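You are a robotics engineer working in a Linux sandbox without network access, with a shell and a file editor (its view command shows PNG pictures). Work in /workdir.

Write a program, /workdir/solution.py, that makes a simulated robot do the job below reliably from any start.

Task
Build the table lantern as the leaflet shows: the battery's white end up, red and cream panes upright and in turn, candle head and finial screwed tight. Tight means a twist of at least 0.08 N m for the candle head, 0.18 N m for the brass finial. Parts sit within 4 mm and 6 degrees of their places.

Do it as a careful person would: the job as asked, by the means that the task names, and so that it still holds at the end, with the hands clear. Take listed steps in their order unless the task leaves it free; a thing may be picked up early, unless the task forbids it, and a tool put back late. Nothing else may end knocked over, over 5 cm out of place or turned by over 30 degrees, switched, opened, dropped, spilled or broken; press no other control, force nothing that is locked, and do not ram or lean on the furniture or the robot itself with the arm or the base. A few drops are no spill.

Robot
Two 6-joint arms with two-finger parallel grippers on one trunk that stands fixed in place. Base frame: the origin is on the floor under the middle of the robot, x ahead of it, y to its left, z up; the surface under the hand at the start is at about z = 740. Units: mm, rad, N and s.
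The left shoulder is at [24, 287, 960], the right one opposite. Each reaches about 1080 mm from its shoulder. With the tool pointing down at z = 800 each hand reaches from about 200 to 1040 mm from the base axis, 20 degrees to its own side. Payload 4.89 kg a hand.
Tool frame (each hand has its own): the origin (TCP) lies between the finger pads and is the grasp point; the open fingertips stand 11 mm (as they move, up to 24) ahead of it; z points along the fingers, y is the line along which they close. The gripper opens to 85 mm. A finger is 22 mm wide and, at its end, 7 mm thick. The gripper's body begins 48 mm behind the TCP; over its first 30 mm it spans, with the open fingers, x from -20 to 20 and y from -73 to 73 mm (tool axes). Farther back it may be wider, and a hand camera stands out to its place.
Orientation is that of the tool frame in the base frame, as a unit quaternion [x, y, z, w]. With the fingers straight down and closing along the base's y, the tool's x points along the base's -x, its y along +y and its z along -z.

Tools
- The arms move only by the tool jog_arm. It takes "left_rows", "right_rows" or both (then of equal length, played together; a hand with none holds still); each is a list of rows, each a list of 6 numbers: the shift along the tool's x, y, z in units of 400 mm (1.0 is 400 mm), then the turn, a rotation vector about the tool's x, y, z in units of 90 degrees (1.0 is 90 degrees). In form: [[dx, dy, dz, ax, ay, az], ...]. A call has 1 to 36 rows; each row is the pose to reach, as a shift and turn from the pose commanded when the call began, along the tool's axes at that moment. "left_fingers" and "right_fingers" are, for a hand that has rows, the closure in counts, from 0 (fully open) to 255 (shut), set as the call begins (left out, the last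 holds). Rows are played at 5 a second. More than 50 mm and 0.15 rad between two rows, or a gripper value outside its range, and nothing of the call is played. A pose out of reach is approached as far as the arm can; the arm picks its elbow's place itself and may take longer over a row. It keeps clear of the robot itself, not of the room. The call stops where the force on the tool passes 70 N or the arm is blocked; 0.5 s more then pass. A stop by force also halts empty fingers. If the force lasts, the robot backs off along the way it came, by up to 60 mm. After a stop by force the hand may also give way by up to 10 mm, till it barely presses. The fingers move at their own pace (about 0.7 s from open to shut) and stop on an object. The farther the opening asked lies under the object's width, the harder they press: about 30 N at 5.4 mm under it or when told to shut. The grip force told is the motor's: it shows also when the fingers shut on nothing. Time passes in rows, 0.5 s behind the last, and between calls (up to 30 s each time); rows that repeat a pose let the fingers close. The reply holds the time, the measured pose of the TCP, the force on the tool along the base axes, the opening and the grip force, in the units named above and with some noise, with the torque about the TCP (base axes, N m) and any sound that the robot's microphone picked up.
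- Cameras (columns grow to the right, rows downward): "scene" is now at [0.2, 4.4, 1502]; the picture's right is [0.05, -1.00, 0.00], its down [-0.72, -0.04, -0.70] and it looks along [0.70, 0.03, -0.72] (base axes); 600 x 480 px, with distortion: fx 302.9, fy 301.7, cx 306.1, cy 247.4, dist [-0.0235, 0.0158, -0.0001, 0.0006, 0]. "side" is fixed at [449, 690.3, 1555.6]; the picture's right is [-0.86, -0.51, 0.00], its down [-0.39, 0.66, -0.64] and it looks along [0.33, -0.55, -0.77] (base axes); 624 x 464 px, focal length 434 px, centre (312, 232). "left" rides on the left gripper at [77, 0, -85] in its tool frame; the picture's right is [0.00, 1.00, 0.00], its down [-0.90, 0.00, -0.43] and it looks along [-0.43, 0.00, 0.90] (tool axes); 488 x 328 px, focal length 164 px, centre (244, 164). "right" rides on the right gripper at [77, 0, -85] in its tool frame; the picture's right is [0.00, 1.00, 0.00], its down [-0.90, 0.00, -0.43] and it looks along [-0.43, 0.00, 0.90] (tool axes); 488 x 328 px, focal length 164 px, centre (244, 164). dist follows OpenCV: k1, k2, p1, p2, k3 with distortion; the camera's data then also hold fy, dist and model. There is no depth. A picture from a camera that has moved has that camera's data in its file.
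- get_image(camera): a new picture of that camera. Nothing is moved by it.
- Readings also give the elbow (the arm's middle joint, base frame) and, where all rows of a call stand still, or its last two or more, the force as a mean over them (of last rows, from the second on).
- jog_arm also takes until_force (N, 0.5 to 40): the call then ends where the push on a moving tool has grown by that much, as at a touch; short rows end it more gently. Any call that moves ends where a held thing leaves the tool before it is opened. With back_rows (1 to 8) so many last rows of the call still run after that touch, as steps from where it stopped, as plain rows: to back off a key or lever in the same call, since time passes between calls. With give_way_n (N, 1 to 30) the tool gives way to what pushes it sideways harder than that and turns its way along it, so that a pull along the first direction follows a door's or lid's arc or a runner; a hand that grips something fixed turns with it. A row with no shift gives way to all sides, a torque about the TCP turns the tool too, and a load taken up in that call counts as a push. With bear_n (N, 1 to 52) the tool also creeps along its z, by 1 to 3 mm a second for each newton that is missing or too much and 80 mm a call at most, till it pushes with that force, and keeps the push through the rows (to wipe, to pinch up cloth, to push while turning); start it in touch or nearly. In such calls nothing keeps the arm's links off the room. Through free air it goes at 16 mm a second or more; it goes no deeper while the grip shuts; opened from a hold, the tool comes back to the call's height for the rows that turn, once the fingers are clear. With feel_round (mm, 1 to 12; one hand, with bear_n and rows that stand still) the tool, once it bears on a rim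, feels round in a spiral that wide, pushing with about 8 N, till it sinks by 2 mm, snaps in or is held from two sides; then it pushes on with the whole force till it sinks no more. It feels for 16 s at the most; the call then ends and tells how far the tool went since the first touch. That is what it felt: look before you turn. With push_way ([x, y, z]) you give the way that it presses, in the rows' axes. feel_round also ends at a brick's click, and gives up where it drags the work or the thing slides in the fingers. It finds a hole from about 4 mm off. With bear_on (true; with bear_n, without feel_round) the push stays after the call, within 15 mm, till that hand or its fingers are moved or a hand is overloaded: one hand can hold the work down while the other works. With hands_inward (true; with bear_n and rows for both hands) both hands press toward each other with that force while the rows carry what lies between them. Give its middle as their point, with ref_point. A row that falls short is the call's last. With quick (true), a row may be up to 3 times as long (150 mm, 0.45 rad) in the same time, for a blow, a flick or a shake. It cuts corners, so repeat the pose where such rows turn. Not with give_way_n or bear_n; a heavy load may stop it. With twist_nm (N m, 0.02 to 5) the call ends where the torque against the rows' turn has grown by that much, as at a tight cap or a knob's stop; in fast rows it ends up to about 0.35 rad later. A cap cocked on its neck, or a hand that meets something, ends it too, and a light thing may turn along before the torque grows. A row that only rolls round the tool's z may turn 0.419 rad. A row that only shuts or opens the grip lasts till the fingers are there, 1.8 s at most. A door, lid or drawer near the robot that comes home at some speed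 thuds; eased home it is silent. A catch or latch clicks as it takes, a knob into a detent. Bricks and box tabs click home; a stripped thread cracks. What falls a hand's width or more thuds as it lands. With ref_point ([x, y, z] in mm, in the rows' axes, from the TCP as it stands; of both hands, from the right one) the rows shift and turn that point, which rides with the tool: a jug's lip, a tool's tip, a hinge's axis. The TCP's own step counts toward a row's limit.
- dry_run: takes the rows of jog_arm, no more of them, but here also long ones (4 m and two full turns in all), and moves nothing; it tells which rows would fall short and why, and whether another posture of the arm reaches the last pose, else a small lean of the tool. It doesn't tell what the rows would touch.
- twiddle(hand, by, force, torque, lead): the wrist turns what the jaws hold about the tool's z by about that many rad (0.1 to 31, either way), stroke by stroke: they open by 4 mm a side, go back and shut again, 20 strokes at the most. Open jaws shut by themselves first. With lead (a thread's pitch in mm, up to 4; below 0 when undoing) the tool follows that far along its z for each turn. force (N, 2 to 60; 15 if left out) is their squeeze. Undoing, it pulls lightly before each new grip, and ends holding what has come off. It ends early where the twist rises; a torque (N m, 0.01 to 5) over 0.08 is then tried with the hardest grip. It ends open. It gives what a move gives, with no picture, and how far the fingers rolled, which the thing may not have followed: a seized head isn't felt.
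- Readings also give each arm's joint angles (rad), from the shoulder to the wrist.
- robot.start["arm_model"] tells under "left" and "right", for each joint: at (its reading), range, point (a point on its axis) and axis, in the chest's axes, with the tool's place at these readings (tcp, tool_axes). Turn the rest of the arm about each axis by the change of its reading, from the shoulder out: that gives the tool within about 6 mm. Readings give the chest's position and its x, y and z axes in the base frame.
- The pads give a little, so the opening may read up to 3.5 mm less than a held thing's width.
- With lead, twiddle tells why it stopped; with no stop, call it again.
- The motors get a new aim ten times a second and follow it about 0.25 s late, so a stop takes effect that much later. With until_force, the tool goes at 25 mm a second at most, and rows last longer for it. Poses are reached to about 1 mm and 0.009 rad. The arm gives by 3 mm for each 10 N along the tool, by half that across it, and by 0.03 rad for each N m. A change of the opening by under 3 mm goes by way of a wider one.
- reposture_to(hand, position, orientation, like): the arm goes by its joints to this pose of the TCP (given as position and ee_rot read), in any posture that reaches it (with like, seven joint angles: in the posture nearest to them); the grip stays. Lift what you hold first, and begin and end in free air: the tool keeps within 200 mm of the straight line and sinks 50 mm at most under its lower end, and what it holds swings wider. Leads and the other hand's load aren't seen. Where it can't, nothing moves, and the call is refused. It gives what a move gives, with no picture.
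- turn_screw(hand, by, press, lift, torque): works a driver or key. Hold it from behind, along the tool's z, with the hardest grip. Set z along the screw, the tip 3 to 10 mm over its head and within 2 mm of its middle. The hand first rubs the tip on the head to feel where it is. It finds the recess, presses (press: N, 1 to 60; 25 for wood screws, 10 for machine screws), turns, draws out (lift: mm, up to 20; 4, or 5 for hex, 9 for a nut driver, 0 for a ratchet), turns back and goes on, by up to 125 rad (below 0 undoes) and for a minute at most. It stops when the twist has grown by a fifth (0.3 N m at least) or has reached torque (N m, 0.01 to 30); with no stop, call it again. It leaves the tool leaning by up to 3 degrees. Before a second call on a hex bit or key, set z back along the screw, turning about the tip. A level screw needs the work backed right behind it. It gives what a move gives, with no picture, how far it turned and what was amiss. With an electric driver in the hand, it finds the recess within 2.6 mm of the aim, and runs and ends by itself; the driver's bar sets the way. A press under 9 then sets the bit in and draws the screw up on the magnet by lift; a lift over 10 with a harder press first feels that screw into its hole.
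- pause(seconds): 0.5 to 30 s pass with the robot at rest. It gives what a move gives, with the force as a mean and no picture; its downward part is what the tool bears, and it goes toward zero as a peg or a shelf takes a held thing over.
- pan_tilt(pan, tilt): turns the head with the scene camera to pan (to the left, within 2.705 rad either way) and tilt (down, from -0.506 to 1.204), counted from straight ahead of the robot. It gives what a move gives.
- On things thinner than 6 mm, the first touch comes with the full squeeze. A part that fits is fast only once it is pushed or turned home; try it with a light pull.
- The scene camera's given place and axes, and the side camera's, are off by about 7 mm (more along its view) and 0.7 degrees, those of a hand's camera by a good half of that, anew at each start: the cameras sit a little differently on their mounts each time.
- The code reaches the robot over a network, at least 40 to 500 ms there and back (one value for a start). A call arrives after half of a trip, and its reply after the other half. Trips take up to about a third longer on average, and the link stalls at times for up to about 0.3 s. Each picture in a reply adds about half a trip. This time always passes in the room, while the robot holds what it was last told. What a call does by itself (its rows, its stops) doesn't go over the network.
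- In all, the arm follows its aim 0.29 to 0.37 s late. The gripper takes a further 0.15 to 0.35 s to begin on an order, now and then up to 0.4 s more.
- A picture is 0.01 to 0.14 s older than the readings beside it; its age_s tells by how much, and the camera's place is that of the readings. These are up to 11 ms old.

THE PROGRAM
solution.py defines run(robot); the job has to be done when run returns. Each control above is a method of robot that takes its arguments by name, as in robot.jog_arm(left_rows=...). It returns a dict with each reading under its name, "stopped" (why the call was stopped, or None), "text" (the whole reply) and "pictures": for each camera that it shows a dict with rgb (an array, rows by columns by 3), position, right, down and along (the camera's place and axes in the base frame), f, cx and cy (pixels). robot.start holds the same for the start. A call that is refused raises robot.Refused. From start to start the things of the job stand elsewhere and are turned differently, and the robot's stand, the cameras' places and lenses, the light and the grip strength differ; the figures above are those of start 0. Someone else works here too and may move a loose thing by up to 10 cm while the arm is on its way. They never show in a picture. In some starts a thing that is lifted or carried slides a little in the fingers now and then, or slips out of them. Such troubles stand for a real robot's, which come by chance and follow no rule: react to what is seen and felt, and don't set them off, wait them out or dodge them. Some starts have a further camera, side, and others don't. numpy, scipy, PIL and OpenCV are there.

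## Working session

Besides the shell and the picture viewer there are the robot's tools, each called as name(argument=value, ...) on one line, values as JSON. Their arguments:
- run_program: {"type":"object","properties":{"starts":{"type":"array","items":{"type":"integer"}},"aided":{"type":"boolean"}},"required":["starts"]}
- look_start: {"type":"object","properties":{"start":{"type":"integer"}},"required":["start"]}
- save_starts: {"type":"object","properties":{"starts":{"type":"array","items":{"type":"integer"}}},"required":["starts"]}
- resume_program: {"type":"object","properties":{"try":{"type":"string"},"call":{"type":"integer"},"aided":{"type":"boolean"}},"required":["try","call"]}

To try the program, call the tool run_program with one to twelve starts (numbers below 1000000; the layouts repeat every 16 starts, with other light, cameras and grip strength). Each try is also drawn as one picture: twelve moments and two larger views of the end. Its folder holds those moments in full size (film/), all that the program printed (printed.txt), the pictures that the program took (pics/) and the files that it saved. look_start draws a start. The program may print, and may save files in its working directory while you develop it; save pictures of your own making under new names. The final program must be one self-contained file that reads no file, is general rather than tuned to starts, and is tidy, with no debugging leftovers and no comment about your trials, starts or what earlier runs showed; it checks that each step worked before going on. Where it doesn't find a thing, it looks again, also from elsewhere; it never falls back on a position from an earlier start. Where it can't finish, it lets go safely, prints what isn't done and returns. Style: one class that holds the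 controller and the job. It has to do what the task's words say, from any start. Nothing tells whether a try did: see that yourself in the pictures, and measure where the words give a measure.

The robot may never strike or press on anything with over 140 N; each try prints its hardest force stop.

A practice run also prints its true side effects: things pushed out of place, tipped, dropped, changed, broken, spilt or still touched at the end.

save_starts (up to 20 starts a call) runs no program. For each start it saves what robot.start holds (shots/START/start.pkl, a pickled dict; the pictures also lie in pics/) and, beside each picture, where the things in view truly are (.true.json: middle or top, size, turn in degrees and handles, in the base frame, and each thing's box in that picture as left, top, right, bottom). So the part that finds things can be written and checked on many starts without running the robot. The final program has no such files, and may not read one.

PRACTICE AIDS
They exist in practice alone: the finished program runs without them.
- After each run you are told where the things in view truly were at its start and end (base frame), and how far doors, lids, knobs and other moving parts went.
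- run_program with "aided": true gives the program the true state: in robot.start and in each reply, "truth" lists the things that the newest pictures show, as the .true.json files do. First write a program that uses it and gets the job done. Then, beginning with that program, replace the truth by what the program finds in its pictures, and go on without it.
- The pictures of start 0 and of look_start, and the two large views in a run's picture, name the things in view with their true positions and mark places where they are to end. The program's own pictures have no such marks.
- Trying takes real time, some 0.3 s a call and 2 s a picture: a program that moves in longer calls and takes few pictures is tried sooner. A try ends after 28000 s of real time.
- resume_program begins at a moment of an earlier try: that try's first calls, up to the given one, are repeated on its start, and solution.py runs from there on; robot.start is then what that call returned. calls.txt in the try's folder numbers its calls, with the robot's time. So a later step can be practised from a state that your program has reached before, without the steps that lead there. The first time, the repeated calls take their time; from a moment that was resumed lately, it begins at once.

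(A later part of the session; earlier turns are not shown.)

run_program(starts=[111,112,113,114,115,116,117,118,119,120,121,122])

```text
start 111: the program ran to its end; ended at 1214 s after 550 calls; force stops 0; side effects: none; picture: runs/036_start111/film.png
truly, at the start (base frame, mm): lantern base middle [771.0, 184.0, 772.0], turned -177.0 degrees; lantern post middle [815.0, 508.0, 817.0], turned -175.0 degrees; red lantern pane middle [794.0, 58.0, 808.0], turned 4.0 degrees; lantern post middle [821.0, 438.0, 817.0], turned -175.0 degrees; cream lantern pane middle [801.0, -47.0, 808.0], turned 4.0 degrees; lantern post middle [826.0, 369.0, 817.0], turned -175.0 degrees; red lantern pane middle [796.0, 23.0, 808.0], turned 4.0 degrees; lantern post middle [869.0, 512.0, 817.0], turned -175.0 degrees; cream lantern pane middle [804.0, -82.0, 808.0], turned 4.0 degrees; lantern post middle [875.0, 443.0, 817.0], turned -175.0 degrees; red lantern pane middle [799.0, -12.0, 808.0], turned 4.0 degrees; lantern post middle [880.0, 373.0, 817.0], turned -175.0 degrees; cream lantern pane middle [806.0, -117.0, 808.0], turned 4.0 degrees; blue battery middle [634.0, 534.0, 764.0], turned -97.0 degrees; frosted chimney middle [618.0, 67.0, 790.0], turned -68.0 degrees; lantern crown middle [665.0, 382.0, 779.0], turned -174.0 degrees
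truly, at the end (base frame, mm): lantern base middle [645.0, 100.0, 772.0], turned 156.0 degrees; lantern post middle [638.0, 170.0, 821.0], turned 96.0 degrees; red lantern pane middle [707.0, 107.0, 828.0], turned -84.0 degrees; lantern post middle [702.0, 141.0, 821.0], turned 36.0 degrees; cream lantern pane middle [671.0, 158.0, 828.0], turned -25.0 degrees; lantern post middle [708.0, 71.0, 821.0], turned -25.0 degrees; red lantern pane middle [608.0, 152.0, 828.0], turned 35.0 degrees; lantern post middle [651.0, 31.0, 821.0], turned -84.0 degrees; cream lantern pane middle [633.0, -23.0, 761.0], turned 92.0 degrees; lantern post middle [588.0, 59.0, 821.0], turned -144.0 degrees; red lantern pane middle [619.0, 44.0, 828.0], turned -24.0 degrees; lantern post middle [580.0, 129.0, 821.0], turned 156.0 degrees; cream lantern pane middle [806.0, -117.0, 808.0], turned 4.0 degrees; blue battery middle [645.0, 101.0, 797.0], turned -152.0 degrees; frosted chimney middle [645.0, 100.0, 816.0], turned -47.0 degrees; lantern crown middle [665.0, 382.0, 779.0], turned -174.0 degrees
the chimney is not where it was; looking again
the post slid in the fingers and was set back; looking again
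the pane slipped out of the fingers; looking again
Not finished: no hand can take the pane as it lies. Not set in: 2 x pane, 1 x crown, 1 x roof, 1 x finial.

start 112: the program ran to its end; ended at 1547 s after 626 calls; force stops 0; side effects: none; picture: runs/036_start112/film.png
truly, at the start (base frame, mm): lantern base middle [824.0, 188.0, 772.0], turned 15.0 degrees; lantern post middle [831.0, 492.0, 817.0], turned 179.0 degrees; red lantern pane middle [857.0, 36.0, 808.0], turned -2.0 degrees; lantern post middle [829.0, 422.0, 817.0], turned 179.0 degrees; cream lantern pane middle [853.0, -69.0, 808.0], turned -2.0 degrees; lantern post middle [828.0, 352.0, 817.0], turned 179.0 degrees; red lantern pane middle [856.0, 1.0, 808.0], turned -2.0 degrees; lantern post middle [885.0, 490.0, 817.0], turned 179.0 degrees; cream lantern pane middle [852.0, -104.0, 808.0], turned -2.0 degrees; lantern post middle [883.0, 420.0, 817.0], turned 179.0 degrees; red lantern pane middle [855.0, -34.0, 808.0], turned -2.0 degrees; lantern post middle [882.0, 350.0, 817.0], turned 179.0 degrees; cream lantern pane middle [851.0, -139.0, 808.0], turned -2.0 degrees; blue battery middle [986.0, 447.0, 764.0], turned -65.0 degrees; frosted chimney middle [614.0, 111.0, 790.0], turned 4.0 degrees; lantern crown middle [652.0, 407.0, 779.0], turned -94.0 degrees
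truly, at the end (base frame, mm): lantern base middle [661.0, -25.0, 772.0], turned -29.0 degrees; lantern post middle [660.0, 45.0, 821.0], turned 91.0 degrees; red lantern pane middle [723.0, -24.0, 828.0], turned -89.0 degrees; lantern post middle [721.0, 11.0, 821.0], turned 31.0 degrees; cream lantern pane middle [692.0, 29.0, 828.0], turned -28.0 degrees; lantern post middle [722.0, -59.0, 821.0], turned -28.0 degrees; red lantern pane middle [629.0, 28.0, 828.0], turned 32.0 degrees; lantern post middle [663.0, -95.0, 821.0], turned -89.0 degrees; cream lantern pane middle [599.0, -26.0, 828.0], turned 92.0 degrees; lantern post middle [602.0, -62.0, 821.0], turned -149.0 degrees; red lantern pane middle [632.0, -80.0, 828.0], turned -28.0 degrees; lantern post middle [599.0, 8.0, 821.0], turned 152.0 degrees; cream lantern pane middle [693.0, -78.0, 829.0], turned 32.0 degrees; blue battery middle [661.0, -25.0, 797.0], turned -42.0 degrees; frosted chimney middle [662.0, -25.0, 816.0], turned -10.0 degrees; lantern crown middle [660.0, -25.0, 921.0], turned -150.0 degrees
The lantern is built.

start 113: the program ran to its end; ended at 1364 s after 578 calls; force stops 0; side effects: none; picture: runs/036_start113/film.png
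truly, at the start (base frame, mm): lantern base middle [664.0, 50.0, 772.0], turned 105.0 degrees; lantern post middle [796.0, 359.0, 817.0], turned 172.0 degrees; red lantern pane middle [800.0, -130.0, 808.0], turned 10.0 degrees; lantern post middle [786.0, 289.0, 817.0], turned 172.0 degrees; cream lantern pane middle [818.0, -233.0, 808.0], turned 10.0 degrees; lantern post middle [775.0, 220.0, 817.0], turned 172.0 degrees; red lantern pane middle [806.0, -164.0, 808.0], turned 10.0 degrees; lantern post middle [849.0, 351.0, 817.0], turned 172.0 degrees; cream lantern pane middle [824.0, -268.0, 808.0], turned 10.0 degrees; lantern post middle [839.0, 281.0, 817.0], turned 172.0 degrees; red lantern pane middle [812.0, -199.0, 808.0], turned 10.0 degrees; lantern post middle [829.0, 212.0, 817.0], turned 172.0 degrees; cream lantern pane middle [830.0, -302.0, 808.0], turned 10.0 degrees; blue battery middle [749.0, 432.0, 764.0], turned 3.0 degrees; frosted chimney middle [598.0, -125.0, 790.0], turned 60.0 degrees; lantern crown middle [603.0, 285.0, 779.0], turned -177.0 degrees
truly, at the end (base frame, mm): lantern base middle [668.0, 51.0, 772.0], turned 89.0 degrees; lantern post middle [669.0, 121.0, 821.0], turned 88.0 degrees; red lantern pane middle [730.0, 49.0, 828.0], turned 88.0 degrees; lantern post middle [729.0, 85.0, 821.0], turned 29.0 degrees; cream lantern pane middle [701.0, 104.0, 828.0], turned -32.0 degrees; lantern post middle [728.0, 15.0, 821.0], turned -32.0 degrees; red lantern pane middle [638.0, 106.0, 828.0], turned 28.0 degrees; lantern post middle [666.0, -19.0, 821.0], turned -92.0 degrees; cream lantern pane middle [606.0, 52.0, 828.0], turned 88.0 degrees; lantern post middle [607.0, 17.0, 821.0], turned -152.0 degrees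; red lantern pane middle [635.0, -2.0, 828.0], turned -32.0 degrees; lantern post middle [608.0, 87.0, 821.0], turned 148.0 degrees; cream lantern pane middle [698.0, -4.0, 828.0], turned 28.0 degrees; blue battery middle [667.0, 51.0, 797.0], turned 167.0 degrees; frosted chimney middle [668.0, 52.0, 816.0], turned 74.0 degrees; lantern crown middle [668.0, 51.0, 921.0], turned 147.0 degrees
The lantern is built.

start 114: the program ran to its end; ended at 1510 s after 646 calls; force stops 0; side effects: none; picture: runs/036_start114/film.png
truly, at the start (base frame, mm): lantern base middle [836.0, 143.0, 772.0], turned -92.0 degrees; lantern post middle [870.0, 508.0, 817.0], turned 179.0 degrees; red lantern pane middle [924.0, -12.0, 808.0], turned -3.0 degrees; lantern post middle [869.0, 438.0, 817.0], turned 179.0 degrees; cream lantern pane middle [918.0, -116.0, 808.0], turned -3.0 degrees; lantern post middle [868.0, 368.0, 817.0], turned 179.0 degrees; red lantern pane middle [922.0, -46.0, 808.0], turned -3.0 degrees; lantern post middle [924.0, 507.0, 817.0], turned 179.0 degrees; cream lantern pane middle [917.0, -151.0, 808.0], turned -3.0 degrees; lantern post middle [923.0, 437.0, 817.0], turned 179.0 degrees; red lantern pane middle [920.0, -81.0, 808.0], turned -3.0 degrees; lantern post middle [922.0, 367.0, 817.0], turned 179.0 degrees; cream lantern pane middle [915.0, -186.0, 808.0], turned -3.0 degrees; blue battery middle [596.0, 182.0, 764.0], turned 72.0 degrees; frosted chimney middle [699.0, 229.0, 790.0], turned -69.0 degrees; lantern crown middle [706.0, 383.0, 779.0], turned -99.0 degrees
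truly, at the end (base frame, mm): lantern base middle [701.0, 50.0, 772.0], turned -92.0 degrees; lantern post middle [704.0, 120.0, 821.0], turned 88.0 degrees; red lantern pane middle [763.0, 47.0, 829.0], turned 88.0 degrees; lantern post middle [763.0, 82.0, 821.0], turned 28.0 degrees; cream lantern pane middle [735.0, 102.0, 828.0], turned -33.0 degrees; lantern post middle [760.0, 13.0, 821.0], turned -32.0 degrees; red lantern pane middle [672.0, 105.0, 828.0], turned 28.0 degrees; lantern post middle [698.0, -20.0, 821.0], turned -91.0 degrees; cream lantern pane middle [639.0, 52.0, 828.0], turned 88.0 degrees; lantern post middle [639.0, 17.0, 821.0], turned -151.0 degrees; red lantern pane middle [668.0, -3.0, 828.0], turned -31.0 degrees; lantern post middle [641.0, 87.0, 821.0], turned 148.0 degrees; cream lantern pane middle [729.0, -5.0, 828.0], turned 28.0 degrees; blue battery middle [701.0, 50.0, 797.0], turned 53.0 degrees; frosted chimney middle [702.0, 50.0, 816.0], turned -86.0 degrees; lantern crown middle [700.0, 50.0, 921.0], turned -154.0 degrees
The lantern is built.

start 115: the program ran to its end; ended at 1573 s after 609 calls; force stops 0; side effects: none; picture: runs/036_start115/film.png
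truly, at the start (base frame, mm): lantern base middle [776.0, 104.0, 772.0], turned 90.0 degrees; lantern post middle [791.0, 394.0, 817.0], turned 178.0 degrees; red lantern pane middle [774.0, -61.0, 808.0], turned 1.0 degrees; lantern post middle [788.0, 324.0, 817.0], turned 178.0 degrees; cream lantern pane middle [776.0, -166.0, 808.0], turned 1.0 degrees; lantern post middle [785.0, 254.0, 817.0], turned 178.0 degrees; red lantern pane middle [774.0, -96.0, 808.0], turned 1.0 degrees; lantern post middle [845.0, 392.0, 817.0], turned 178.0 degrees; cream lantern pane middle [776.0, -201.0, 808.0], turned 1.0 degrees; lantern post middle [842.0, 322.0, 817.0], turned 178.0 degrees; red lantern pane middle [775.0, -131.0, 808.0], turned 1.0 degrees; lantern post middle [839.0, 252.0, 817.0], turned 178.0 degrees; cream lantern pane middle [777.0, -236.0, 808.0], turned 1.0 degrees; blue battery middle [845.0, 522.0, 764.0], turned 139.0 degrees; frosted chimney middle [607.0, 1.0, 790.0], turned 162.0 degrees; lantern crown middle [644.0, 329.0, 779.0], turned -98.0 degrees
truly, at the end (base frame, mm): lantern base middle [678.0, 46.0, 772.0], turned 95.0 degrees; lantern post middle [673.0, 115.0, 821.0], turned 95.0 degrees; red lantern pane middle [741.0, 50.0, 828.0], turned -86.0 degrees; lantern post middle [736.0, 86.0, 821.0], turned 34.0 degrees; cream lantern pane middle [705.0, 102.0, 828.0], turned -26.0 degrees; lantern post middle [742.0, 15.0, 821.0], turned -26.0 degrees; red lantern pane middle [643.0, 97.0, 828.0], turned 33.0 degrees; lantern post middle [684.0, -24.0, 821.0], turned -85.0 degrees; cream lantern pane middle [616.0, 41.0, 828.0], turned 94.0 degrees; lantern post middle [620.0, 6.0, 821.0], turned -146.0 degrees; red lantern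 pane middle [651.0, -10.0, 828.0], turned -26.0 degrees; lantern post middle [615.0, 76.0, 821.0], turned 154.0 degrees; cream lantern pane middle [713.0, -6.0, 828.0], turned 33.0 degrees; blue battery middle [678.0, 46.0, 797.0], turned 98.0 degrees; frosted chimney middle [677.0, 46.0, 816.0], turned 166.0 degrees; lantern crown middle [678.0, 46.0, 921.0], turned -145.0 degrees
The lantern is built.

start 116: the program ran to its end; ended at 1133 s after 429 calls; force stops 0; side effects: none; picture: runs/036_start116/film.png
truly, at the start (base frame, mm): lantern base middle [807.0, 262.0, 772.0], turned -90.0 degrees; lantern post middle [798.0, 574.0, 817.0], turned -175.0 degrees; red lantern pane middle [869.0, 67.0, 808.0], turned -5.0 degrees; lantern post middle [805.0, 505.0, 817.0], turned -175.0 degrees; cream lantern pane middle [859.0, -37.0, 808.0], turned -5.0 degrees; lantern post middle [811.0, 435.0, 817.0], turned -175.0 degrees; red lantern pane middle [866.0, 32.0, 808.0], turned -5.0 degrees; lantern post middle [852.0, 579.0, 817.0], turned -175.0 degrees; cream lantern pane middle [856.0, -72.0, 808.0], turned -5.0 degrees; lantern post middle [858.0, 510.0, 817.0], turned -175.0 degrees; red lantern pane middle [862.0, -2.0, 808.0], turned -5.0 degrees; lantern post middle [865.0, 440.0, 817.0], turned -175.0 degrees; cream lantern pane middle [852.0, -107.0, 808.0], turned -5.0 degrees; blue battery middle [913.0, 692.0, 764.0], turned 148.0 degrees; frosted chimney middle [591.0, 203.0, 790.0], turned 166.0 degrees; lantern crown middle [651.0, 502.0, 779.0], turned -96.0 degrees
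truly, at the end (base frame, mm): lantern base middle [656.0, 75.0, 772.0], turned -89.0 degrees; lantern post middle [654.0, 145.0, 821.0], turned 92.0 degrees; red lantern pane middle [869.0, 67.0, 808.0], turned -5.0 degrees; lantern post middle [715.0, 111.0, 821.0], turned 31.0 degrees; cream lantern pane middle [859.0, -37.0, 808.0], turned -5.0 degrees; lantern post middle [718.0, 41.0, 821.0], turned -29.0 degrees; red lantern pane middle [866.0, 32.0, 808.0], turned -5.0 degrees; lantern post middle [852.0, 579.0, 817.0], turned -175.0 degrees; cream lantern pane middle [856.0, -72.0, 808.0], turned -5.0 degrees; lantern post middle [690.0, 210.0, 811.0], turned -158.0 degrees; red lantern pane middle [862.0, -2.0, 808.0], turned -5.0 degrees; lantern post middle [594.0, 109.0, 821.0], turned 152.0 degrees; cream lantern pane middle [852.0, -107.0, 808.0], turned -5.0 degrees; blue battery middle [656.0, 75.0, 797.0], turned 104.0 degrees; frosted chimney middle [655.0, 75.0, 816.0], turned 152.0 degrees; lantern crown middle [651.0, 502.0, 779.0], turned -96.0 degrees
the roof slipped out of the fingers; looking again
the post slipped out of the fingers; looking again
Not finished: the post was not found. Not set in: 2 x post, 6 x pane, 1 x crown, 1 x roof, 1 x finial.

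start 117: the program ran to its end; ended at 1563 s after 647 calls; force stops 0; side effects: none; picture: runs/036_start117/film.png
truly, at the start (base frame, mm): lantern base middle [782.0, 278.0, 772.0], turned -91.0 degrees; lantern post middle [847.0, 612.0, 817.0], turned -176.0 degrees; red lantern pane middle [855.0, 52.0, 808.0], turned 3.0 degrees; lantern post middle [852.0, 542.0, 817.0], turned -176.0 degrees; cream lantern pane middle [860.0, -53.0, 808.0], turned 3.0 degrees; lantern post middle [856.0, 473.0, 817.0], turned -176.0 degrees; red lantern pane middle [857.0, 17.0, 808.0], turned 3.0 degrees; lantern post middle [901.0, 616.0, 817.0], turned -176.0 degrees; cream lantern pane middle [862.0, -88.0, 808.0], turned 3.0 degrees; lantern post middle [906.0, 546.0, 817.0], turned -176.0 degrees; red lantern pane middle [859.0, -18.0, 808.0], turned 3.0 degrees; lantern post middle [910.0, 476.0, 817.0], turned -176.0 degrees; cream lantern pane middle [864.0, -123.0, 808.0], turned 3.0 degrees; blue battery middle [577.0, 452.0, 764.0], turned 58.0 degrees; frosted chimney middle [586.0, 341.0, 790.0], turned 43.0 degrees; lantern crown middle [701.0, 504.0, 779.0], turned -86.0 degrees
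truly, at the end (base frame, mm): lantern base middle [649.0, 111.0, 772.0], turned -91.0 degrees; lantern post middle [649.0, 181.0, 821.0], turned 90.0 degrees; red lantern pane middle [712.0, 110.0, 828.0], turned -90.0 degrees; lantern post middle [710.0, 146.0, 821.0], turned 30.0 degrees; cream lantern pane middle [681.0, 165.0, 828.0], turned -30.0 degrees; lantern post middle [710.0, 75.0, 821.0], turned -31.0 degrees; red lantern pane middle [618.0, 165.0, 828.0], turned 30.0 degrees; lantern post middle [648.0, 41.0, 821.0], turned -91.0 degrees; cream lantern pane middle [587.0, 112.0, 828.0], turned 90.0 degrees; lantern post middle [588.0, 77.0, 821.0], turned -151.0 degrees; red lantern pane middle [617.0, 58.0, 829.0], turned -30.0 degrees; lantern post middle [589.0, 147.0, 821.0], turned 149.0 degrees; cream lantern pane middle [679.0, 57.0, 828.0], turned 29.0 degrees; blue battery middle [648.0, 111.0, 797.0], turned 13.0 degrees; frosted chimney middle [649.0, 111.0, 816.0], turned 27.0 degrees; lantern crown middle [650.0, 112.0, 921.0], turned -152.0 degrees
The lantern is built.

start 118: the program ran to its end; ended at 1454 s after 611 calls; force stops 0; side effects: none; picture: runs/036_start118/film.png
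truly, at the start (base frame, mm): lantern base middle [829.0, 259.0, 772.0], turned -102.0 degrees; lantern post middle [818.0, 562.0, 817.0], turned 175.0 degrees; red lantern pane middle [828.0, 103.0, 808.0], turned 21.0 degrees; lantern post middle [813.0, 493.0, 817.0], turned 175.0 degrees; cream lantern pane middle [866.0, 5.0, 808.0], turned 21.0 degrees; lantern post middle [807.0, 423.0, 817.0], turned 175.0 degrees; red lantern pane middle [841.0, 71.0, 808.0], turned 21.0 degrees; lantern post middle [872.0, 558.0, 817.0], turned 175.0 degrees; cream lantern pane middle [878.0, -27.0, 808.0], turned 21.0 degrees; lantern post middle [867.0, 488.0, 817.0], turned 175.0 degrees; red lantern pane middle [853.0, 38.0, 808.0], turned 21.0 degrees; lantern post middle [861.0, 419.0, 817.0], turned 175.0 degrees; cream lantern pane middle [891.0, -60.0, 808.0], turned 21.0 degrees; blue battery middle [865.0, 646.0, 764.0], turned 111.0 degrees; frosted chimney middle [653.0, 135.0, 790.0], turned -112.0 degrees; lantern crown middle [627.0, 489.0, 779.0], turned -89.0 degrees
truly, at the end (base frame, mm): lantern base middle [681.0, 125.0, 772.0], turned -150.0 degrees; lantern post middle [681.0, 194.0, 821.0], turned 90.0 degrees; red lantern pane middle [742.0, 124.0, 829.0], turned -90.0 degrees; lantern post middle [741.0, 159.0, 821.0], turned 30.0 degrees; cream lantern pane middle [712.0, 178.0, 828.0], turned -30.0 degrees; lantern post middle [741.0, 90.0, 821.0], turned -30.0 degrees; red lantern pane middle [650.0, 178.0, 828.0], turned 30.0 degrees; lantern post middle [681.0, 55.0, 821.0], turned -90.0 degrees; cream lantern pane middle [619.0, 124.0, 828.0], turned 90.0 degrees; lantern post middle [621.0, 89.0, 821.0], turned -151.0 degrees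; red lantern pane middle [650.0, 71.0, 829.0], turned -30.0 degrees; lantern post middle [621.0, 159.0, 821.0], turned 150.0 degrees; cream lantern pane middle [711.0, 71.0, 829.0], turned 30.0 degrees; blue battery middle [681.0, 125.0, 797.0], turned 141.0 degrees; frosted chimney middle [681.0, 125.0, 816.0], turned -113.0 degrees; lantern crown middle [681.0, 124.0, 921.0], turned -93.0 degrees
The lantern is built.

start 119: the program ran to its end; ended at 1567 s after 690 calls; force stops 0; side effects: none; picture: runs/036_start119/film.png
truly, at the start (base frame, mm): lantern base middle [803.0, 101.0, 772.0], turned -90.0 degrees; lantern post middle [797.0, 391.0, 817.0], turned -171.0 degrees; red lantern pane middle [845.0, -106.0, 808.0], turned -2.0 degrees; lantern post middle [809.0, 322.0, 817.0], turned -171.0 degrees; cream lantern pane middle [841.0, -211.0, 808.0], turned -2.0 degrees; lantern post middle [820.0, 253.0, 817.0], turned -171.0 degrees; red lantern pane middle [844.0, -141.0, 808.0], turned -2.0 degrees; lantern post middle [851.0, 400.0, 817.0], turned -171.0 degrees; cream lantern pane middle [840.0, -246.0, 808.0], turned -2.0 degrees; lantern post middle [862.0, 331.0, 817.0], turned -171.0 degrees; red lantern pane middle [843.0, -176.0, 808.0], turned -2.0 degrees; lantern post middle [874.0, 262.0, 817.0], turned -171.0 degrees; cream lantern pane middle [839.0, -281.0, 808.0], turned -2.0 degrees; blue battery middle [762.0, 592.0, 764.0], turned -9.0 degrees; frosted chimney middle [642.0, 105.0, 790.0], turned -32.0 degrees; lantern crown middle [633.0, 340.0, 779.0], turned -90.0 degrees
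truly, at the end (base frame, mm): lantern base middle [689.0, 32.0, 772.0], turned -94.0 degrees; lantern post middle [694.0, 101.0, 821.0], turned 86.0 degrees; red lantern pane middle [750.0, 28.0, 828.0], turned 87.0 degrees; lantern post middle [751.0, 62.0, 821.0], turned 26.0 degrees; cream lantern pane middle [723.0, 83.0, 829.0], turned -34.0 degrees; lantern post middle [747.0, -7.0, 821.0], turned -35.0 degrees; red lantern pane middle [662.0, 88.0, 828.0], turned 26.0 degrees; lantern post middle [684.0, -38.0, 821.0], turned -94.0 degrees; cream lantern pane middle [627.0, 36.0, 828.0], turned 87.0 degrees; lantern post middle [626.0, 1.0, 821.0], turned -154.0 degrees; red lantern pane middle [655.0, -20.0, 828.0], turned -34.0 degrees; lantern post middle [631.0, 71.0, 821.0], turned 146.0 degrees; cream lantern pane middle [716.0, -24.0, 829.0], turned 27.0 degrees; blue battery middle [689.0, 32.0, 797.0], turned -73.0 degrees; frosted chimney middle [688.0, 31.0, 816.0], turned -36.0 degrees; lantern crown middle [689.0, 32.0, 921.0], turned -157.0 degrees
the finial has moved; looking again
The lantern is built.

start 120: the program ran to its end; ended at 1690 s after 745 calls; force stops 0; side effects: none; picture: runs/036_start120/film.png
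truly, at the start (base frame, mm): lantern base middle [754.0, 200.0, 772.0], turned -91.0 degrees; lantern post middle [827.0, 516.0, 817.0], turned -174.0 degrees; red lantern pane middle [788.0, 45.0, 808.0], turned 2.0 degrees; lantern post middle [834.0, 446.0, 817.0], turned -174.0 degrees; cream lantern pane middle [792.0, -60.0, 808.0], turned 2.0 degrees; lantern post middle [841.0, 377.0, 817.0], turned -174.0 degrees; red lantern pane middle [789.0, 10.0, 808.0], turned 2.0 degrees; lantern post middle [881.0, 521.0, 817.0], turned -174.0 degrees; cream lantern pane middle [793.0, -95.0, 808.0], turned 2.0 degrees; lantern post middle [888.0, 452.0, 817.0], turned -174.0 degrees; red lantern pane middle [790.0, -25.0, 808.0], turned 2.0 degrees; lantern post middle [895.0, 382.0, 817.0], turned -174.0 degrees; cream lantern pane middle [794.0, -130.0, 808.0], turned 2.0 degrees; blue battery middle [1021.0, 486.0, 764.0], turned 55.0 degrees; frosted chimney middle [637.0, 50.0, 790.0], turned -101.0 degrees; lantern crown middle [695.0, 436.0, 779.0], turned -89.0 degrees
truly, at the end (base frame, mm): lantern base middle [655.0, 100.0, 772.0], turned -85.0 degrees; lantern post middle [649.0, 170.0, 821.0], turned 94.0 degrees; red lantern pane middle [716.0, 106.0, 828.0], turned -86.0 degrees; lantern post middle [712.0, 140.0, 821.0], turned 34.0 degrees; cream lantern pane middle [681.0, 157.0, 829.0], turned -26.0 degrees; lantern post middle [718.0, 71.0, 821.0], turned -26.0 degrees; red lantern pane middle [619.0, 152.0, 828.0], turned 34.0 degrees; lantern post middle [660.0, 31.0, 821.0], turned -86.0 degrees; cream lantern pane middle [593.0, 96.0, 829.0], turned 94.0 degrees; lantern post middle [597.0, 61.0, 821.0], turned -146.0 degrees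; red lantern pane middle [628.0, 45.0, 829.0], turned -26.0 degrees; lantern post middle [592.0, 130.0, 821.0], turned 154.0 degrees; cream lantern pane middle [689.0, 49.0, 828.0], turned 34.0 degrees; blue battery middle [654.0, 101.0, 797.0], turned 74.0 degrees; frosted chimney middle [655.0, 100.0, 816.0], turned -82.0 degrees; lantern crown middle [655.0, 101.0, 921.0], turned -148.0 degrees
the candle head is not where it was; looking again
the pane slipped out of the fingers; looking again
the roof slipped out of the fingers; looking again
The lantern is built.

start 121: the program ran to its end; ended at 1537 s after 662 calls; force stops 0; side effects: none; picture: runs/036_start121/film.png
truly, at the start (base frame, mm): lantern base middle [810.0, 191.0, 772.0], turned -62.0 degrees; lantern post middle [846.0, 522.0, 817.0], turned 173.0 degrees; red lantern pane middle [868.0, 6.0, 808.0], turned 2.0 degrees; lantern post middle [838.0, 452.0, 817.0], turned 173.0 degrees; cream lantern pane middle [871.0, -99.0, 808.0], turned 2.0 degrees; lantern post middle [830.0, 383.0, 817.0], turned 173.0 degrees; red lantern pane middle [869.0, -29.0, 808.0], turned 2.0 degrees; lantern post middle [900.0, 515.0, 817.0], turned 173.0 degrees; cream lantern pane middle [872.0, -134.0, 808.0], turned 2.0 degrees; lantern post middle [892.0, 446.0, 817.0], turned 173.0 degrees; red lantern pane middle [870.0, -64.0, 808.0], turned 2.0 degrees; lantern post middle [884.0, 376.0, 817.0], turned 173.0 degrees; cream lantern pane middle [873.0, -169.0, 808.0], turned 2.0 degrees; blue battery middle [758.0, 464.0, 764.0], turned 142.0 degrees; frosted chimney middle [596.0, 217.0, 790.0], turned 108.0 degrees; lantern crown middle [639.0, 454.0, 779.0], turned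 84.0 degrees
truly, at the end (base frame, mm): lantern base middle [653.0, -31.0, 772.0], turned -94.0 degrees; lantern post middle [658.0, 39.0, 821.0], turned 85.0 degrees; red lantern pane middle [715.0, -35.0, 828.0], turned 86.0 degrees; lantern post middle [715.0, 0.0, 821.0], turned 26.0 degrees; cream lantern pane middle [687.0, 21.0, 828.0], turned -35.0 degrees; lantern post middle [711.0, -70.0, 821.0], turned -35.0 degrees; red lantern pane middle [625.0, 25.0, 828.0], turned 25.0 degrees; lantern post middle [648.0, -102.0, 821.0], turned -94.0 degrees; cream lantern pane middle [591.0, -27.0, 828.0], turned 86.0 degrees; lantern post middle [590.0, -62.0, 821.0], turned -154.0 degrees; red lantern pane middle [618.0, -83.0, 828.0], turned -35.0 degrees; lantern post middle [594.0, 8.0, 821.0], turned 145.0 degrees; cream lantern pane middle [680.0, -87.0, 828.0], turned 26.0 degrees; blue battery middle [653.0, -31.0, 797.0], turned 95.0 degrees; frosted chimney middle [653.0, -31.0, 816.0], turned 89.0 degrees; lantern crown middle [653.0, -32.0, 921.0], turned 27.0 degrees
the post slipped out of the fingers; looking again
The lantern is built.

start 122: the program ran to its end; ended at 1429 s after 586 calls; force stops 0; side effects: none; picture: runs/036_start122/film.png
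truly, at the start (base frame, mm): lantern base middle [766.0, 60.0, 772.0], turned 172.0 degrees; lantern post middle [744.0, 357.0, 817.0], turned -171.0 degrees; red lantern pane middle [802.0, -96.0, 808.0], turned 2.0 degrees; lantern post middle [755.0, 288.0, 817.0], turned -171.0 degrees; cream lantern pane middle [805.0, -201.0, 808.0], turned 2.0 degrees; lantern post middle [765.0, 219.0, 817.0], turned -171.0 degrees; red lantern pane middle [803.0, -131.0, 808.0], turned 2.0 degrees; lantern post middle [797.0, 365.0, 817.0], turned -171.0 degrees; cream lantern pane middle [806.0, -236.0, 808.0], turned 2.0 degrees; lantern post middle [808.0, 296.0, 817.0], turned -171.0 degrees; red lantern pane middle [804.0, -166.0, 808.0], turned 2.0 degrees; lantern post middle [819.0, 227.0, 817.0], turned -171.0 degrees; cream lantern pane middle [807.0, -271.0, 808.0], turned 2.0 degrees; blue battery middle [780.0, 495.0, 764.0], turned 7.0 degrees; frosted chimney middle [557.0, -65.0, 790.0], turned -109.0 degrees; lantern crown middle [593.0, 301.0, 779.0], turned -11.0 degrees
truly, at the end (base frame, mm): lantern base middle [691.0, 31.0, 772.0], turned 148.0 degrees; lantern post middle [693.0, 101.0, 821.0], turned 89.0 degrees; red lantern pane middle [753.0, 29.0, 828.0], turned 89.0 degrees; lantern post middle [753.0, 64.0, 821.0], turned 28.0 degrees; cream lantern pane middle [724.0, 84.0, 828.0], turned -31.0 degrees; lantern post middle [751.0, -5.0, 821.0], turned -32.0 degrees; red lantern pane middle [662.0, 86.0, 828.0], turned 29.0 degrees; lantern post middle [689.0, -38.0, 821.0], turned -92.0 degrees; cream lantern pane middle [629.0, 33.0, 828.0], turned 89.0 degrees; lantern post middle [630.0, -2.0, 821.0], turned -152.0 degrees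; red lantern pane middle [659.0, -21.0, 828.0], turned -31.0 degrees; lantern post middle [632.0, 68.0, 821.0], turned 148.0 degrees; cream lantern pane middle [721.0, -23.0, 828.0], turned 29.0 degrees; blue battery middle [691.0, 32.0, 797.0], turned -40.0 degrees; frosted chimney middle [691.0, 32.0, 816.0], turned -110.0 degrees; lantern crown middle [691.0, 31.0, 921.0], turned -35.0 degrees
The lantern is built.
```

```bash
cd /workdir; cat smoke.py; cat t32.py; cat src/dev.py | head -100; cat full.py; ls runs/036_start111/pics | tail -12; ls runs/036_start116/pics | tail -70 | tr '\n' ' '
```

```text
# smoke.py RUN : plays solution.py against a fake robot that shows the recorded pictures of RUN
import sys,os,glob,pickle,numpy as np,cv2,tempfile
from scipy.spatial.transform import Rotation as R
run=glob.glob(f'/workdir/runs/{sys.argv[1]}*')[0]
S=pickle.load(open(run+'/log.pkl','rb'))['shots']
F=sorted([f for f in glob.glob(run+'/pics/*.png') if f.endswith(('left.png','right.png'))],key=lambda f:int(os.path.basename(f).split('_')[0]))[-len(S):]
src=open('/workdir/solution.py').read(); os.makedirs('/tmp/smoke'+sys.argv[1],exist_ok=True); os.chdir('/tmp/smoke'+sys.argv[1])
G={'__name__':'solution'}; exec(compile(src,'solution.py','exec'),G)
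class Fake:
    class Refused(Exception): pass
    def __init__(s):
        s.pose={h:G['shift'](540,y,1090)@G['downward']() for h,y in (('left',150),('right',-310))}; s.open={'left':85,'right':85}; s.k=0; s.start=s.read()
    def read(s,**more):
        r=dict(stopped=None,text='torque asked for',time_s=0,**more)
        for h,p in s.pose.items(): r.update({h+'_position':p[:3,3].tolist(),h+'_ee_rot':R.from_matrix(p[:3,:3]).as_quat().tolist(),h+'_grip_width':s.open[h],h+'_gripper_force':0,h+'_wrist_force':[0,0,0],h+'_joint angles':[0]*7})
        return r
    def jog_arm(s,**a):
        stop=None
        for h in s.pose:
            rows=a.get(h+'_rows')
            if not rows: continue
            assert len(rows)<=36; p0=s.pose[h]; last=p0
            for row in rows:
                p=p0@G['twist'](np.array(row[:3])*400,np.array(row[3:])*np.pi/2); d=np.linalg.inv(last)@p; last=p
                assert np.linalg.norm(d[:3,3])<50.01 and np.linalg.norm(G['rotvec_of'](d))<0.1501,(d,)
            s.pose[h]=last; f=sys._getframe(); names={}
            while f: names.setdefault(f.f_code.co_name,f); f=f.f_back
            if h+'_fingers' in a:
                s.open[h]=85.5*(1-a[h+'_fingers']/255)
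                if a[h+'_fingers']==255: s.open[h]=names['pinch'].f_locals['grasp'].width if 'pinch' in names else 4 if 'regrip' in names else 0
            if 'lower' in names and names['lower'].f_locals['depth']>9.5:
                s.pose[h]=G['shift'](z=8)@last; stop='touch'
        return {**s.read(),'stopped':stop}
    def twiddle(s,**a): return s.read()
    def get_image(s,camera):
        want=s.pose[camera]@G['CAMERA_MOUNT']
        ks=[k for k in range(max(0,s.k-3),min(len(S),s.k+14)) if S[k]['hand']==camera] or [k for k in range(len(S)) if S[k]['hand']==camera]
        k=min(ks,key=lambda k:np.linalg.norm((S[k]['told']-want)[:3,3])+60*np.linalg.norm((S[k]['told']-want)[:3,:3])+3*abs(k-s.k)+(S[k]['opening']-s.open[camera])**2/30); s.k=k+1; t=S[k]['told']
        return s.read(pictures={camera:dict(rgb=cv2.imread(F[k])[:,:,::-1],right=t[:3,0],down=t[:3,1],along=t[:3,2],position=t[:3,3],f=S[k]['f'],cx=S[k]['centre'][0]+.5,cy=S[k]['centre'][1]+.5)})
G['run'](Fake())
# t32.py run:call[:kind] ... crops round the base
from dv import *
ims=[]
for a in sys.argv[1:]:
    r,c,*k=a.split(':'); S=shots(r); c=max(x for x in S if x<=int(c)); v=getview(S,c); name=k[0] if k else 'base'
    px=project(v,v.parts[name][1][:3,3]+(0,0,30)).astype(int); im=(np.asarray(v.raw)[:,:,::-1]*1.4).clip(0,255).astype(np.uint8)
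    im=cv2.getRectSubPix(im,(170,170),(float(px[0]),float(px[1]))); im=fitto(im,370); cv2.putText(im,a,(3,14),0,.45,(0,255,255),1); ims.append(im)
cv2.imwrite('v/a.png',mont(ims,4))


import pickle, base64, zlib, traceback, time
np.set_printoptions(suppress=True, linewidth=200, precision=2)


LOG = open('log.txt', 'w', buffering=1)
_print = print


def print(*words, file=None):
    _print(*words, file=LOG)
    if file is None:
        _print(*words)


def P(p):
    return f"({p[0,3]:.1f},{p[1,3]:.1f},{p[2,3]:.1f} y{yaw_of(p):.1f} l{lean_of(p):.1f})"


class Dev(LanternBuilder):
    def __init__(self, robot):
        self.panes = None; self.prepared = False; self.calls = 0; self.shots = []; self.marks = {}
        LanternBuilder.__init__(self, robot)

    def note(self, *words):
        print(f"[{self.calls}]", *[(f"{P(w.pose)} s{w.support:.2f} n{w.seen:.0f}" if isinstance(w, Record) else w) for w in words], file=LOG)

    def call(self, control, **arguments):
        self.calls += 1
        reply = LanternBuilder.call(self, control, **arguments)
        extra = [l for l in reply['text'].split('\n') if l.strip() and not l.startswith(('left_', 'right_', 'time_s', 'chest', 'head pan', 'left joints', 'right joints', 'truth'))]
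        if reply.get('stopped') or control != 'jog_arm' or any('sound' in l.lower() or 'heard' in l.lower() for l in extra):
            self.note('    <', control, ' | '.join(extra).replace('the force on the tool changed by as much as was asked; the commanded pose now lies on the row\'s line, as far along as the tool got', 'touch')[:400])
        return reply

    def look(self, hand):
        self.calls += 1
        reply = self.robot.get_image(camera=hand)
        view = make_view(reply["pictures"][hand], self.lenses[hand], self.opening(hand))
        if self.held and self.held.hand == hand:
            self.set_pose(self.held.part, view.tool @ self.held.pose)
        self.shots.append(dict(truth=reply.get('truth'), call=self.calls, hand=hand, told=view.told, f=view.f, centre=view.centre, opening=self.opening(hand),
                               error=self.lenses[hand].error.copy(), white=self.lenses[hand].white,
                               held=self.held and (self.name(self.held.part), self.held.hand, self.held.pose.copy()),
                               parts={n: (p.kind, p.pose.copy(), p.frame and self.name(p.frame)) for n, p in self.parts.items()}))
        return view

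    def persist(self, step, part, place):
        if step == self.install and part.frame is self.parts["base"]:
            return
        LanternBuilder.persist(self, step, part, place)
        if step == self.install:
            self.mark(self.name(part))

    def sort_panes(self):
        self.panes = self.panes or LanternBuilder.sort_panes(self)
        return self.panes

    def prepare(self):
        if not self.prepared:
            LanternBuilder.prepare(self)
            self.prepared = True
            self.mark("cal")

    def name(self, part):
        return next(n for n, p in self.parts.items() if p is part)

    def mark(self, tag):
        state = {k: v for k, v in vars(self).items() if k not in ('robot', 'readings', 'shots', 'marks', 'overview')}
        self.marks[tag] = (self.calls, base64.b64encode(zlib.compress(pickle.dumps(state))).decode())
        self.note('MARK', tag, 't', self.readings['time_s'])

    def restore(self, blob):
        vars(self).update(pickle.loads(zlib.decompress(base64.b64decode(blob))))
        self.overview = []
        for part in self.parts.values(): part.missing = getattr(part, 'missing', False)
        self.aim = {hand: self.tool(hand) for hand in HANDS}

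    def dump(self):
        pickle.dump(dict(shots=self.shots, marks=self.marks), open('log.pkl', 'wb'))


def run(robot):
    b = Dev(robot)
    if STATE:
        b.restore(STATE)
    try:
        script(b)
        print('DONE', b.calls, 'cpu', round(time.process_time()))
    except Exception:
        print(traceback.format_exc(), file=LOG); print('FAILED', b.calls, traceback.format_exc().strip().split('\n')[-1])
    b.dump()
def script(b):
    b.work()
580_right.json
580_right.png
582_right.json
582_right.png
589_right.json
589_right.png
599_left.json
599_left.png
601_left.json
601_left.png
603_left.json
603_left.png
370_left.json 370_left.png 379_left.json 379_left.png 382_left.json 382_left.png 386_left.json 386_left.png 389_left.json 389_left.png 393_left.json 393_left.png 395_left.json 395_left.png 404_left.json 404_left.png 411_left.json 411_left.png 413_left.json 413_left.png 415_left.json 415_left.png 420_right.json 420_right.png 422_right.json 422_right.png 424_right.json 424_right.png 427_right.json 427_right.png 429_right.json 429_right.png 432_left.json 432_left.png 435_left.json 435_left.png 437_left.json 437_left.png 440_left.json 440_left.png 442_left.json 442_left.png 444_left.json 444_left.png 449_right.json 449_right.png 451_right.json 451_right.png 454_left.json 454_left.png 456_left.json 456_left.png 458_left.json 458_left.png 461_left.json 461_left.png 463_left.json 463_left.png 465_left.json 465_left.png 470_right.json 470_right.png 472_right.json 472_right.png 475_left.json 475_left.png 477_left.json 477_left.png 479_left.json 479_left.png 
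```

View /workdir/runs/036_start111/film.png

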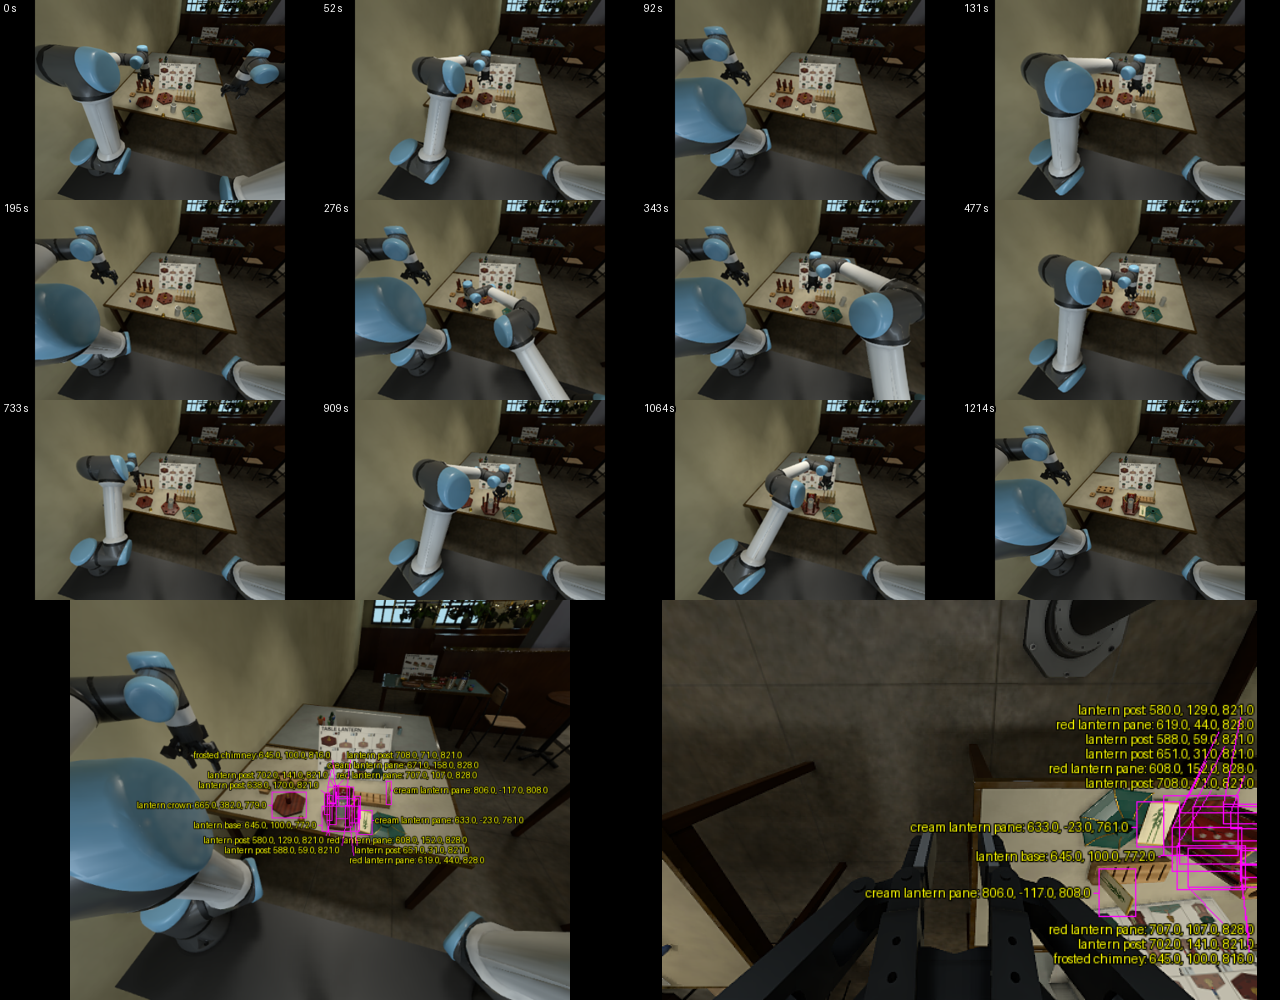

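```bash
cd /workdir && cat dv.py | head -70; python3 - <<'E'
import cv2,numpy as np
def m(run,names,out):
    ims=[cv2.resize((cv2.imread(f'runs/{run}/pics/{n}.png')*1.4).clip(0,255).astype(np.uint8),None,fx=1.3,fy=1.3) for n in names]
    for im,n in zip(ims,names): cv2.putText(im,n,(3,14),0,.5,(0,255,255),1)
    cv2.imwrite(out,np.vstack([np.hstack(ims[i:i+3]) for i in range(0,len(ims),3)]))
m('036_start111',['599_left','601_left','603_left'],'v/a.png')
m('036_start116',['411_left','413_left','415_left','420_right','422_right','424_right','440_left','442_left','444_left','461_left','463_left','465_left'],'v/b.png')
E
tail -32 runs/036_start111/calls.txt | cut -c1-200; grep -n -i -E "left the tool|thud" runs/036_start116/calls.txt | cut -c1-250
```

```text
import pickle,time,sys
exec(open('/workdir/src/a_geometry.py').read()); exec(open('/workdir/src/b_vision.py').read())
from mont import mont
import truth
np.set_printoptions(suppress=True,linewidth=200,precision=2)
def load(run,lenses=None):
    L=lenses or {h:Record(error=np.zeros(7),white=None) for h in HANDS}
    out=[]
    for s in pickle.load(open(f'/workdir/runs/{run}/shots.pkl','rb')):
        if s['cam'] in L:
            v=make_view(s,L[s['cam']],s[s['cam']+'_grip_width']); v.tag=s['tag']; v.raw=s['rgb']; out.append(v)
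    return out,L
def draw(v,items,sc=2,others=(),crop=True,gain=1):
    im=cv2.resize((np.asarray(v.raw)[:,:,::-1]*float(gain)).clip(0,255).astype(np.uint8),None,fx=sc,fy=sc,interpolation=cv2.INTER_CUBIC); al=[]
    for kind,pose in items:
        e=visible_edges(MODELS[kind] if isinstance(kind,str) else kind,pose,v,others)
        if not len(e.points): continue
        off,sh=edge_offsets(e,1.5); al.append(e.pixels)
        for p,o,s in zip((e.pixels+.5)*sc-.5,off,sh):
            cv2.circle(im,(int(p[0]*16),int(p[1]*16)),14,(0,255,0) if abs(o)<.9 and s>.25 else (255,0,255),-1,cv2.LINE_AA,4)
    if crop and al:
        al=np.concatenate(al); lo=np.maximum(al.min(0)-12,0)*sc; hi=(al.max(0)+12)*sc
        im=im[int(lo[1]):int(hi[1]),int(lo[0]):int(hi[0])].copy()
    cv2.putText(im,v.tag,(3,14),0,.45,(0,255,255),1)
    return im
def P(p): return f"({p[0,3]:.1f},{p[1,3]:.1f},{p[2,3]:.1f} y{yaw_of(p):.1f} l{lean_of(p):.1f})"
exec(open('/workdir/src/c_controller.py').read())
import glob,os
def shots(run):
    run=glob.glob(f'/workdir/runs/{run}*')[0]
    S=pickle.load(open(run+'/log.pkl','rb'))['shots']; out={}
    files=sorted([f for f in glob.glob(run+'/pics/*.png') if f.endswith(('left.png','right.png'))],key=lambda f:int(os.path.basename(f).split('_')[0]))[-len(S):]
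    for s,f in zip(S,files):
        out[s['call']]=(s,f)
    return out
def getview(S,call,error=None):
    s,f=S[call]; rgb=cv2.imread(f)[:,:,::-1]; t=s['told']
    v=make_view(dict(rgb=rgb,right=t[:3,0],down=t[:3,1],along=t[:3,2],position=t[:3,3],f=s['f'],cx=s['centre'][0]+.5,cy=s['centre'][1]+.5),Record(error=s['error'] if error is None else error,white=s['white']),s['opening'])
    v.raw=rgb; v.tag=str(call); v.parts=s['parts']; v.held=s['held']; v.hand=s['hand']
    return v
def solids(v,*but): return [pl for n,(k,p,f) in v.parts.items() if n not in but and f not in but for pl in carried_planes(MODELS[k],p)]
def fitto(im,n): 
    k=n/max(im.shape[:2]); return cv2.resize(im,None,fx=k,fy=k,interpolation=cv2.INTER_AREA if k<1 else cv2.INTER_CUBIC)
def shapefit(build,p0,sig,pose,views,others=None):
    p=np.array(p0,float); n=len(p)
    for it,reach in enumerate((4,3,2.5,2,1.5,1.5,1.5)):
        sh=build(p); N=np.diag(np.r_[1/np.array(sig,float)**2,.01,.01,10]); g=np.r_[(np.array(p0)-p)/np.array(sig,float)**2,0,0,0]
        res=[]
        for v in views:
            e=visible_edges(sh,pose,v,others(v) if others else [])
            if not len(e.points): continue
            off,s=edge_offsets(e,reach); J=edge_jacobians(e,pose[:3,3])[0]
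            loc=carry(inverse(pose),e.points); idx=np.argmin(np.linalg.norm(loc[:,None]-sh.points[None],axis=2),axis=1)
            cols=[]
            for k in range(n):
                q=p.copy(); q[k]+=.002; s2=build(q)
                if len(s2.points)!=len(sh.points): q[k]-=.004; s2=build(q); d=(sh.points-s2.points)[idx]/.002
                else: d=(s2.points-sh.points)[idx]/.002
                cols.append((J[:,:3]*(d@pose[:3,:3].T)).sum(1))
            A=np.c_[np.array(cols).T,J[:,(0,1,5)]]; w=e.weight*s/(1+(off/(.3*reach))**2)/.36
            N+=A.T@(A*w[:,None]); g+=A.T@(off*w); res.append(np.sqrt((w*off**2).sum()/w.sum()))
        st=np.linalg.solve(N,g); p+=st[:n]; pose=nudged(pose,np.array([st[n],st[n+1],0,0,0,st[n+2]]),pose[:3,3])
    print(p,np.sqrt(np.diag(np.linalg.inv(N)))[:n],P(pose),np.array(res))
    return build(p),pose
def state(run,mark):
    import base64,zlib
    run=glob.glob(f'/workdir/runs/{run}*')[0]
    call,blob=pickle.load(open(run+'/log.pkl','rb'))['marks'][mark]
    b=LanternBuilder.__new__(LanternBuilder); vars(b).update(pickle.loads(zlib.decompress(base64.b64decode(blob))))
    b.note=lambda *w: print(*[(f"{P(x.pose)} s{x.support:.2f} n{x.seen:.0f}" if isinstance(x,Record) else x) for x in w])
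519 1139.7 s jog_arm
520 1142.1 s jog_arm
521 1142.2 s get_image
522 1147.5 s jog_arm
523 1148.7 s jog_arm
524 1153.5 s jog_arm
525 1155.6 s jog_arm
526 1155.8 s get_image
527 1157.3 s jog_arm
528 1157.5 s get_image
529 1160.0 s jog_arm
530 1161.1 s jog_arm
531 1164.6 s jog_arm
532 1165.6 s jog_arm
533 1167.4 s jog_arm
534 1169.5 s jog_arm
535 1169.7 s get_image
536 1174.4 s jog_arm
537 1176.0 s jog_arm
538 1177.5 s jog_arm
539 1182.4 s jog_arm
540 1183.6 s jog_arm
541 1188.5 s jog_arm
542 1189.9 s jog_arm
543 1192.0 s jog_arm
544 1192.2 s get_image
545 1197.2 s jog_arm
546 1197.4 s get_image
547 1202.4 s jog_arm
548 1202.5 s get_image
549 1209.7 s jog_arm
550 1214.1 s jog_arm
```

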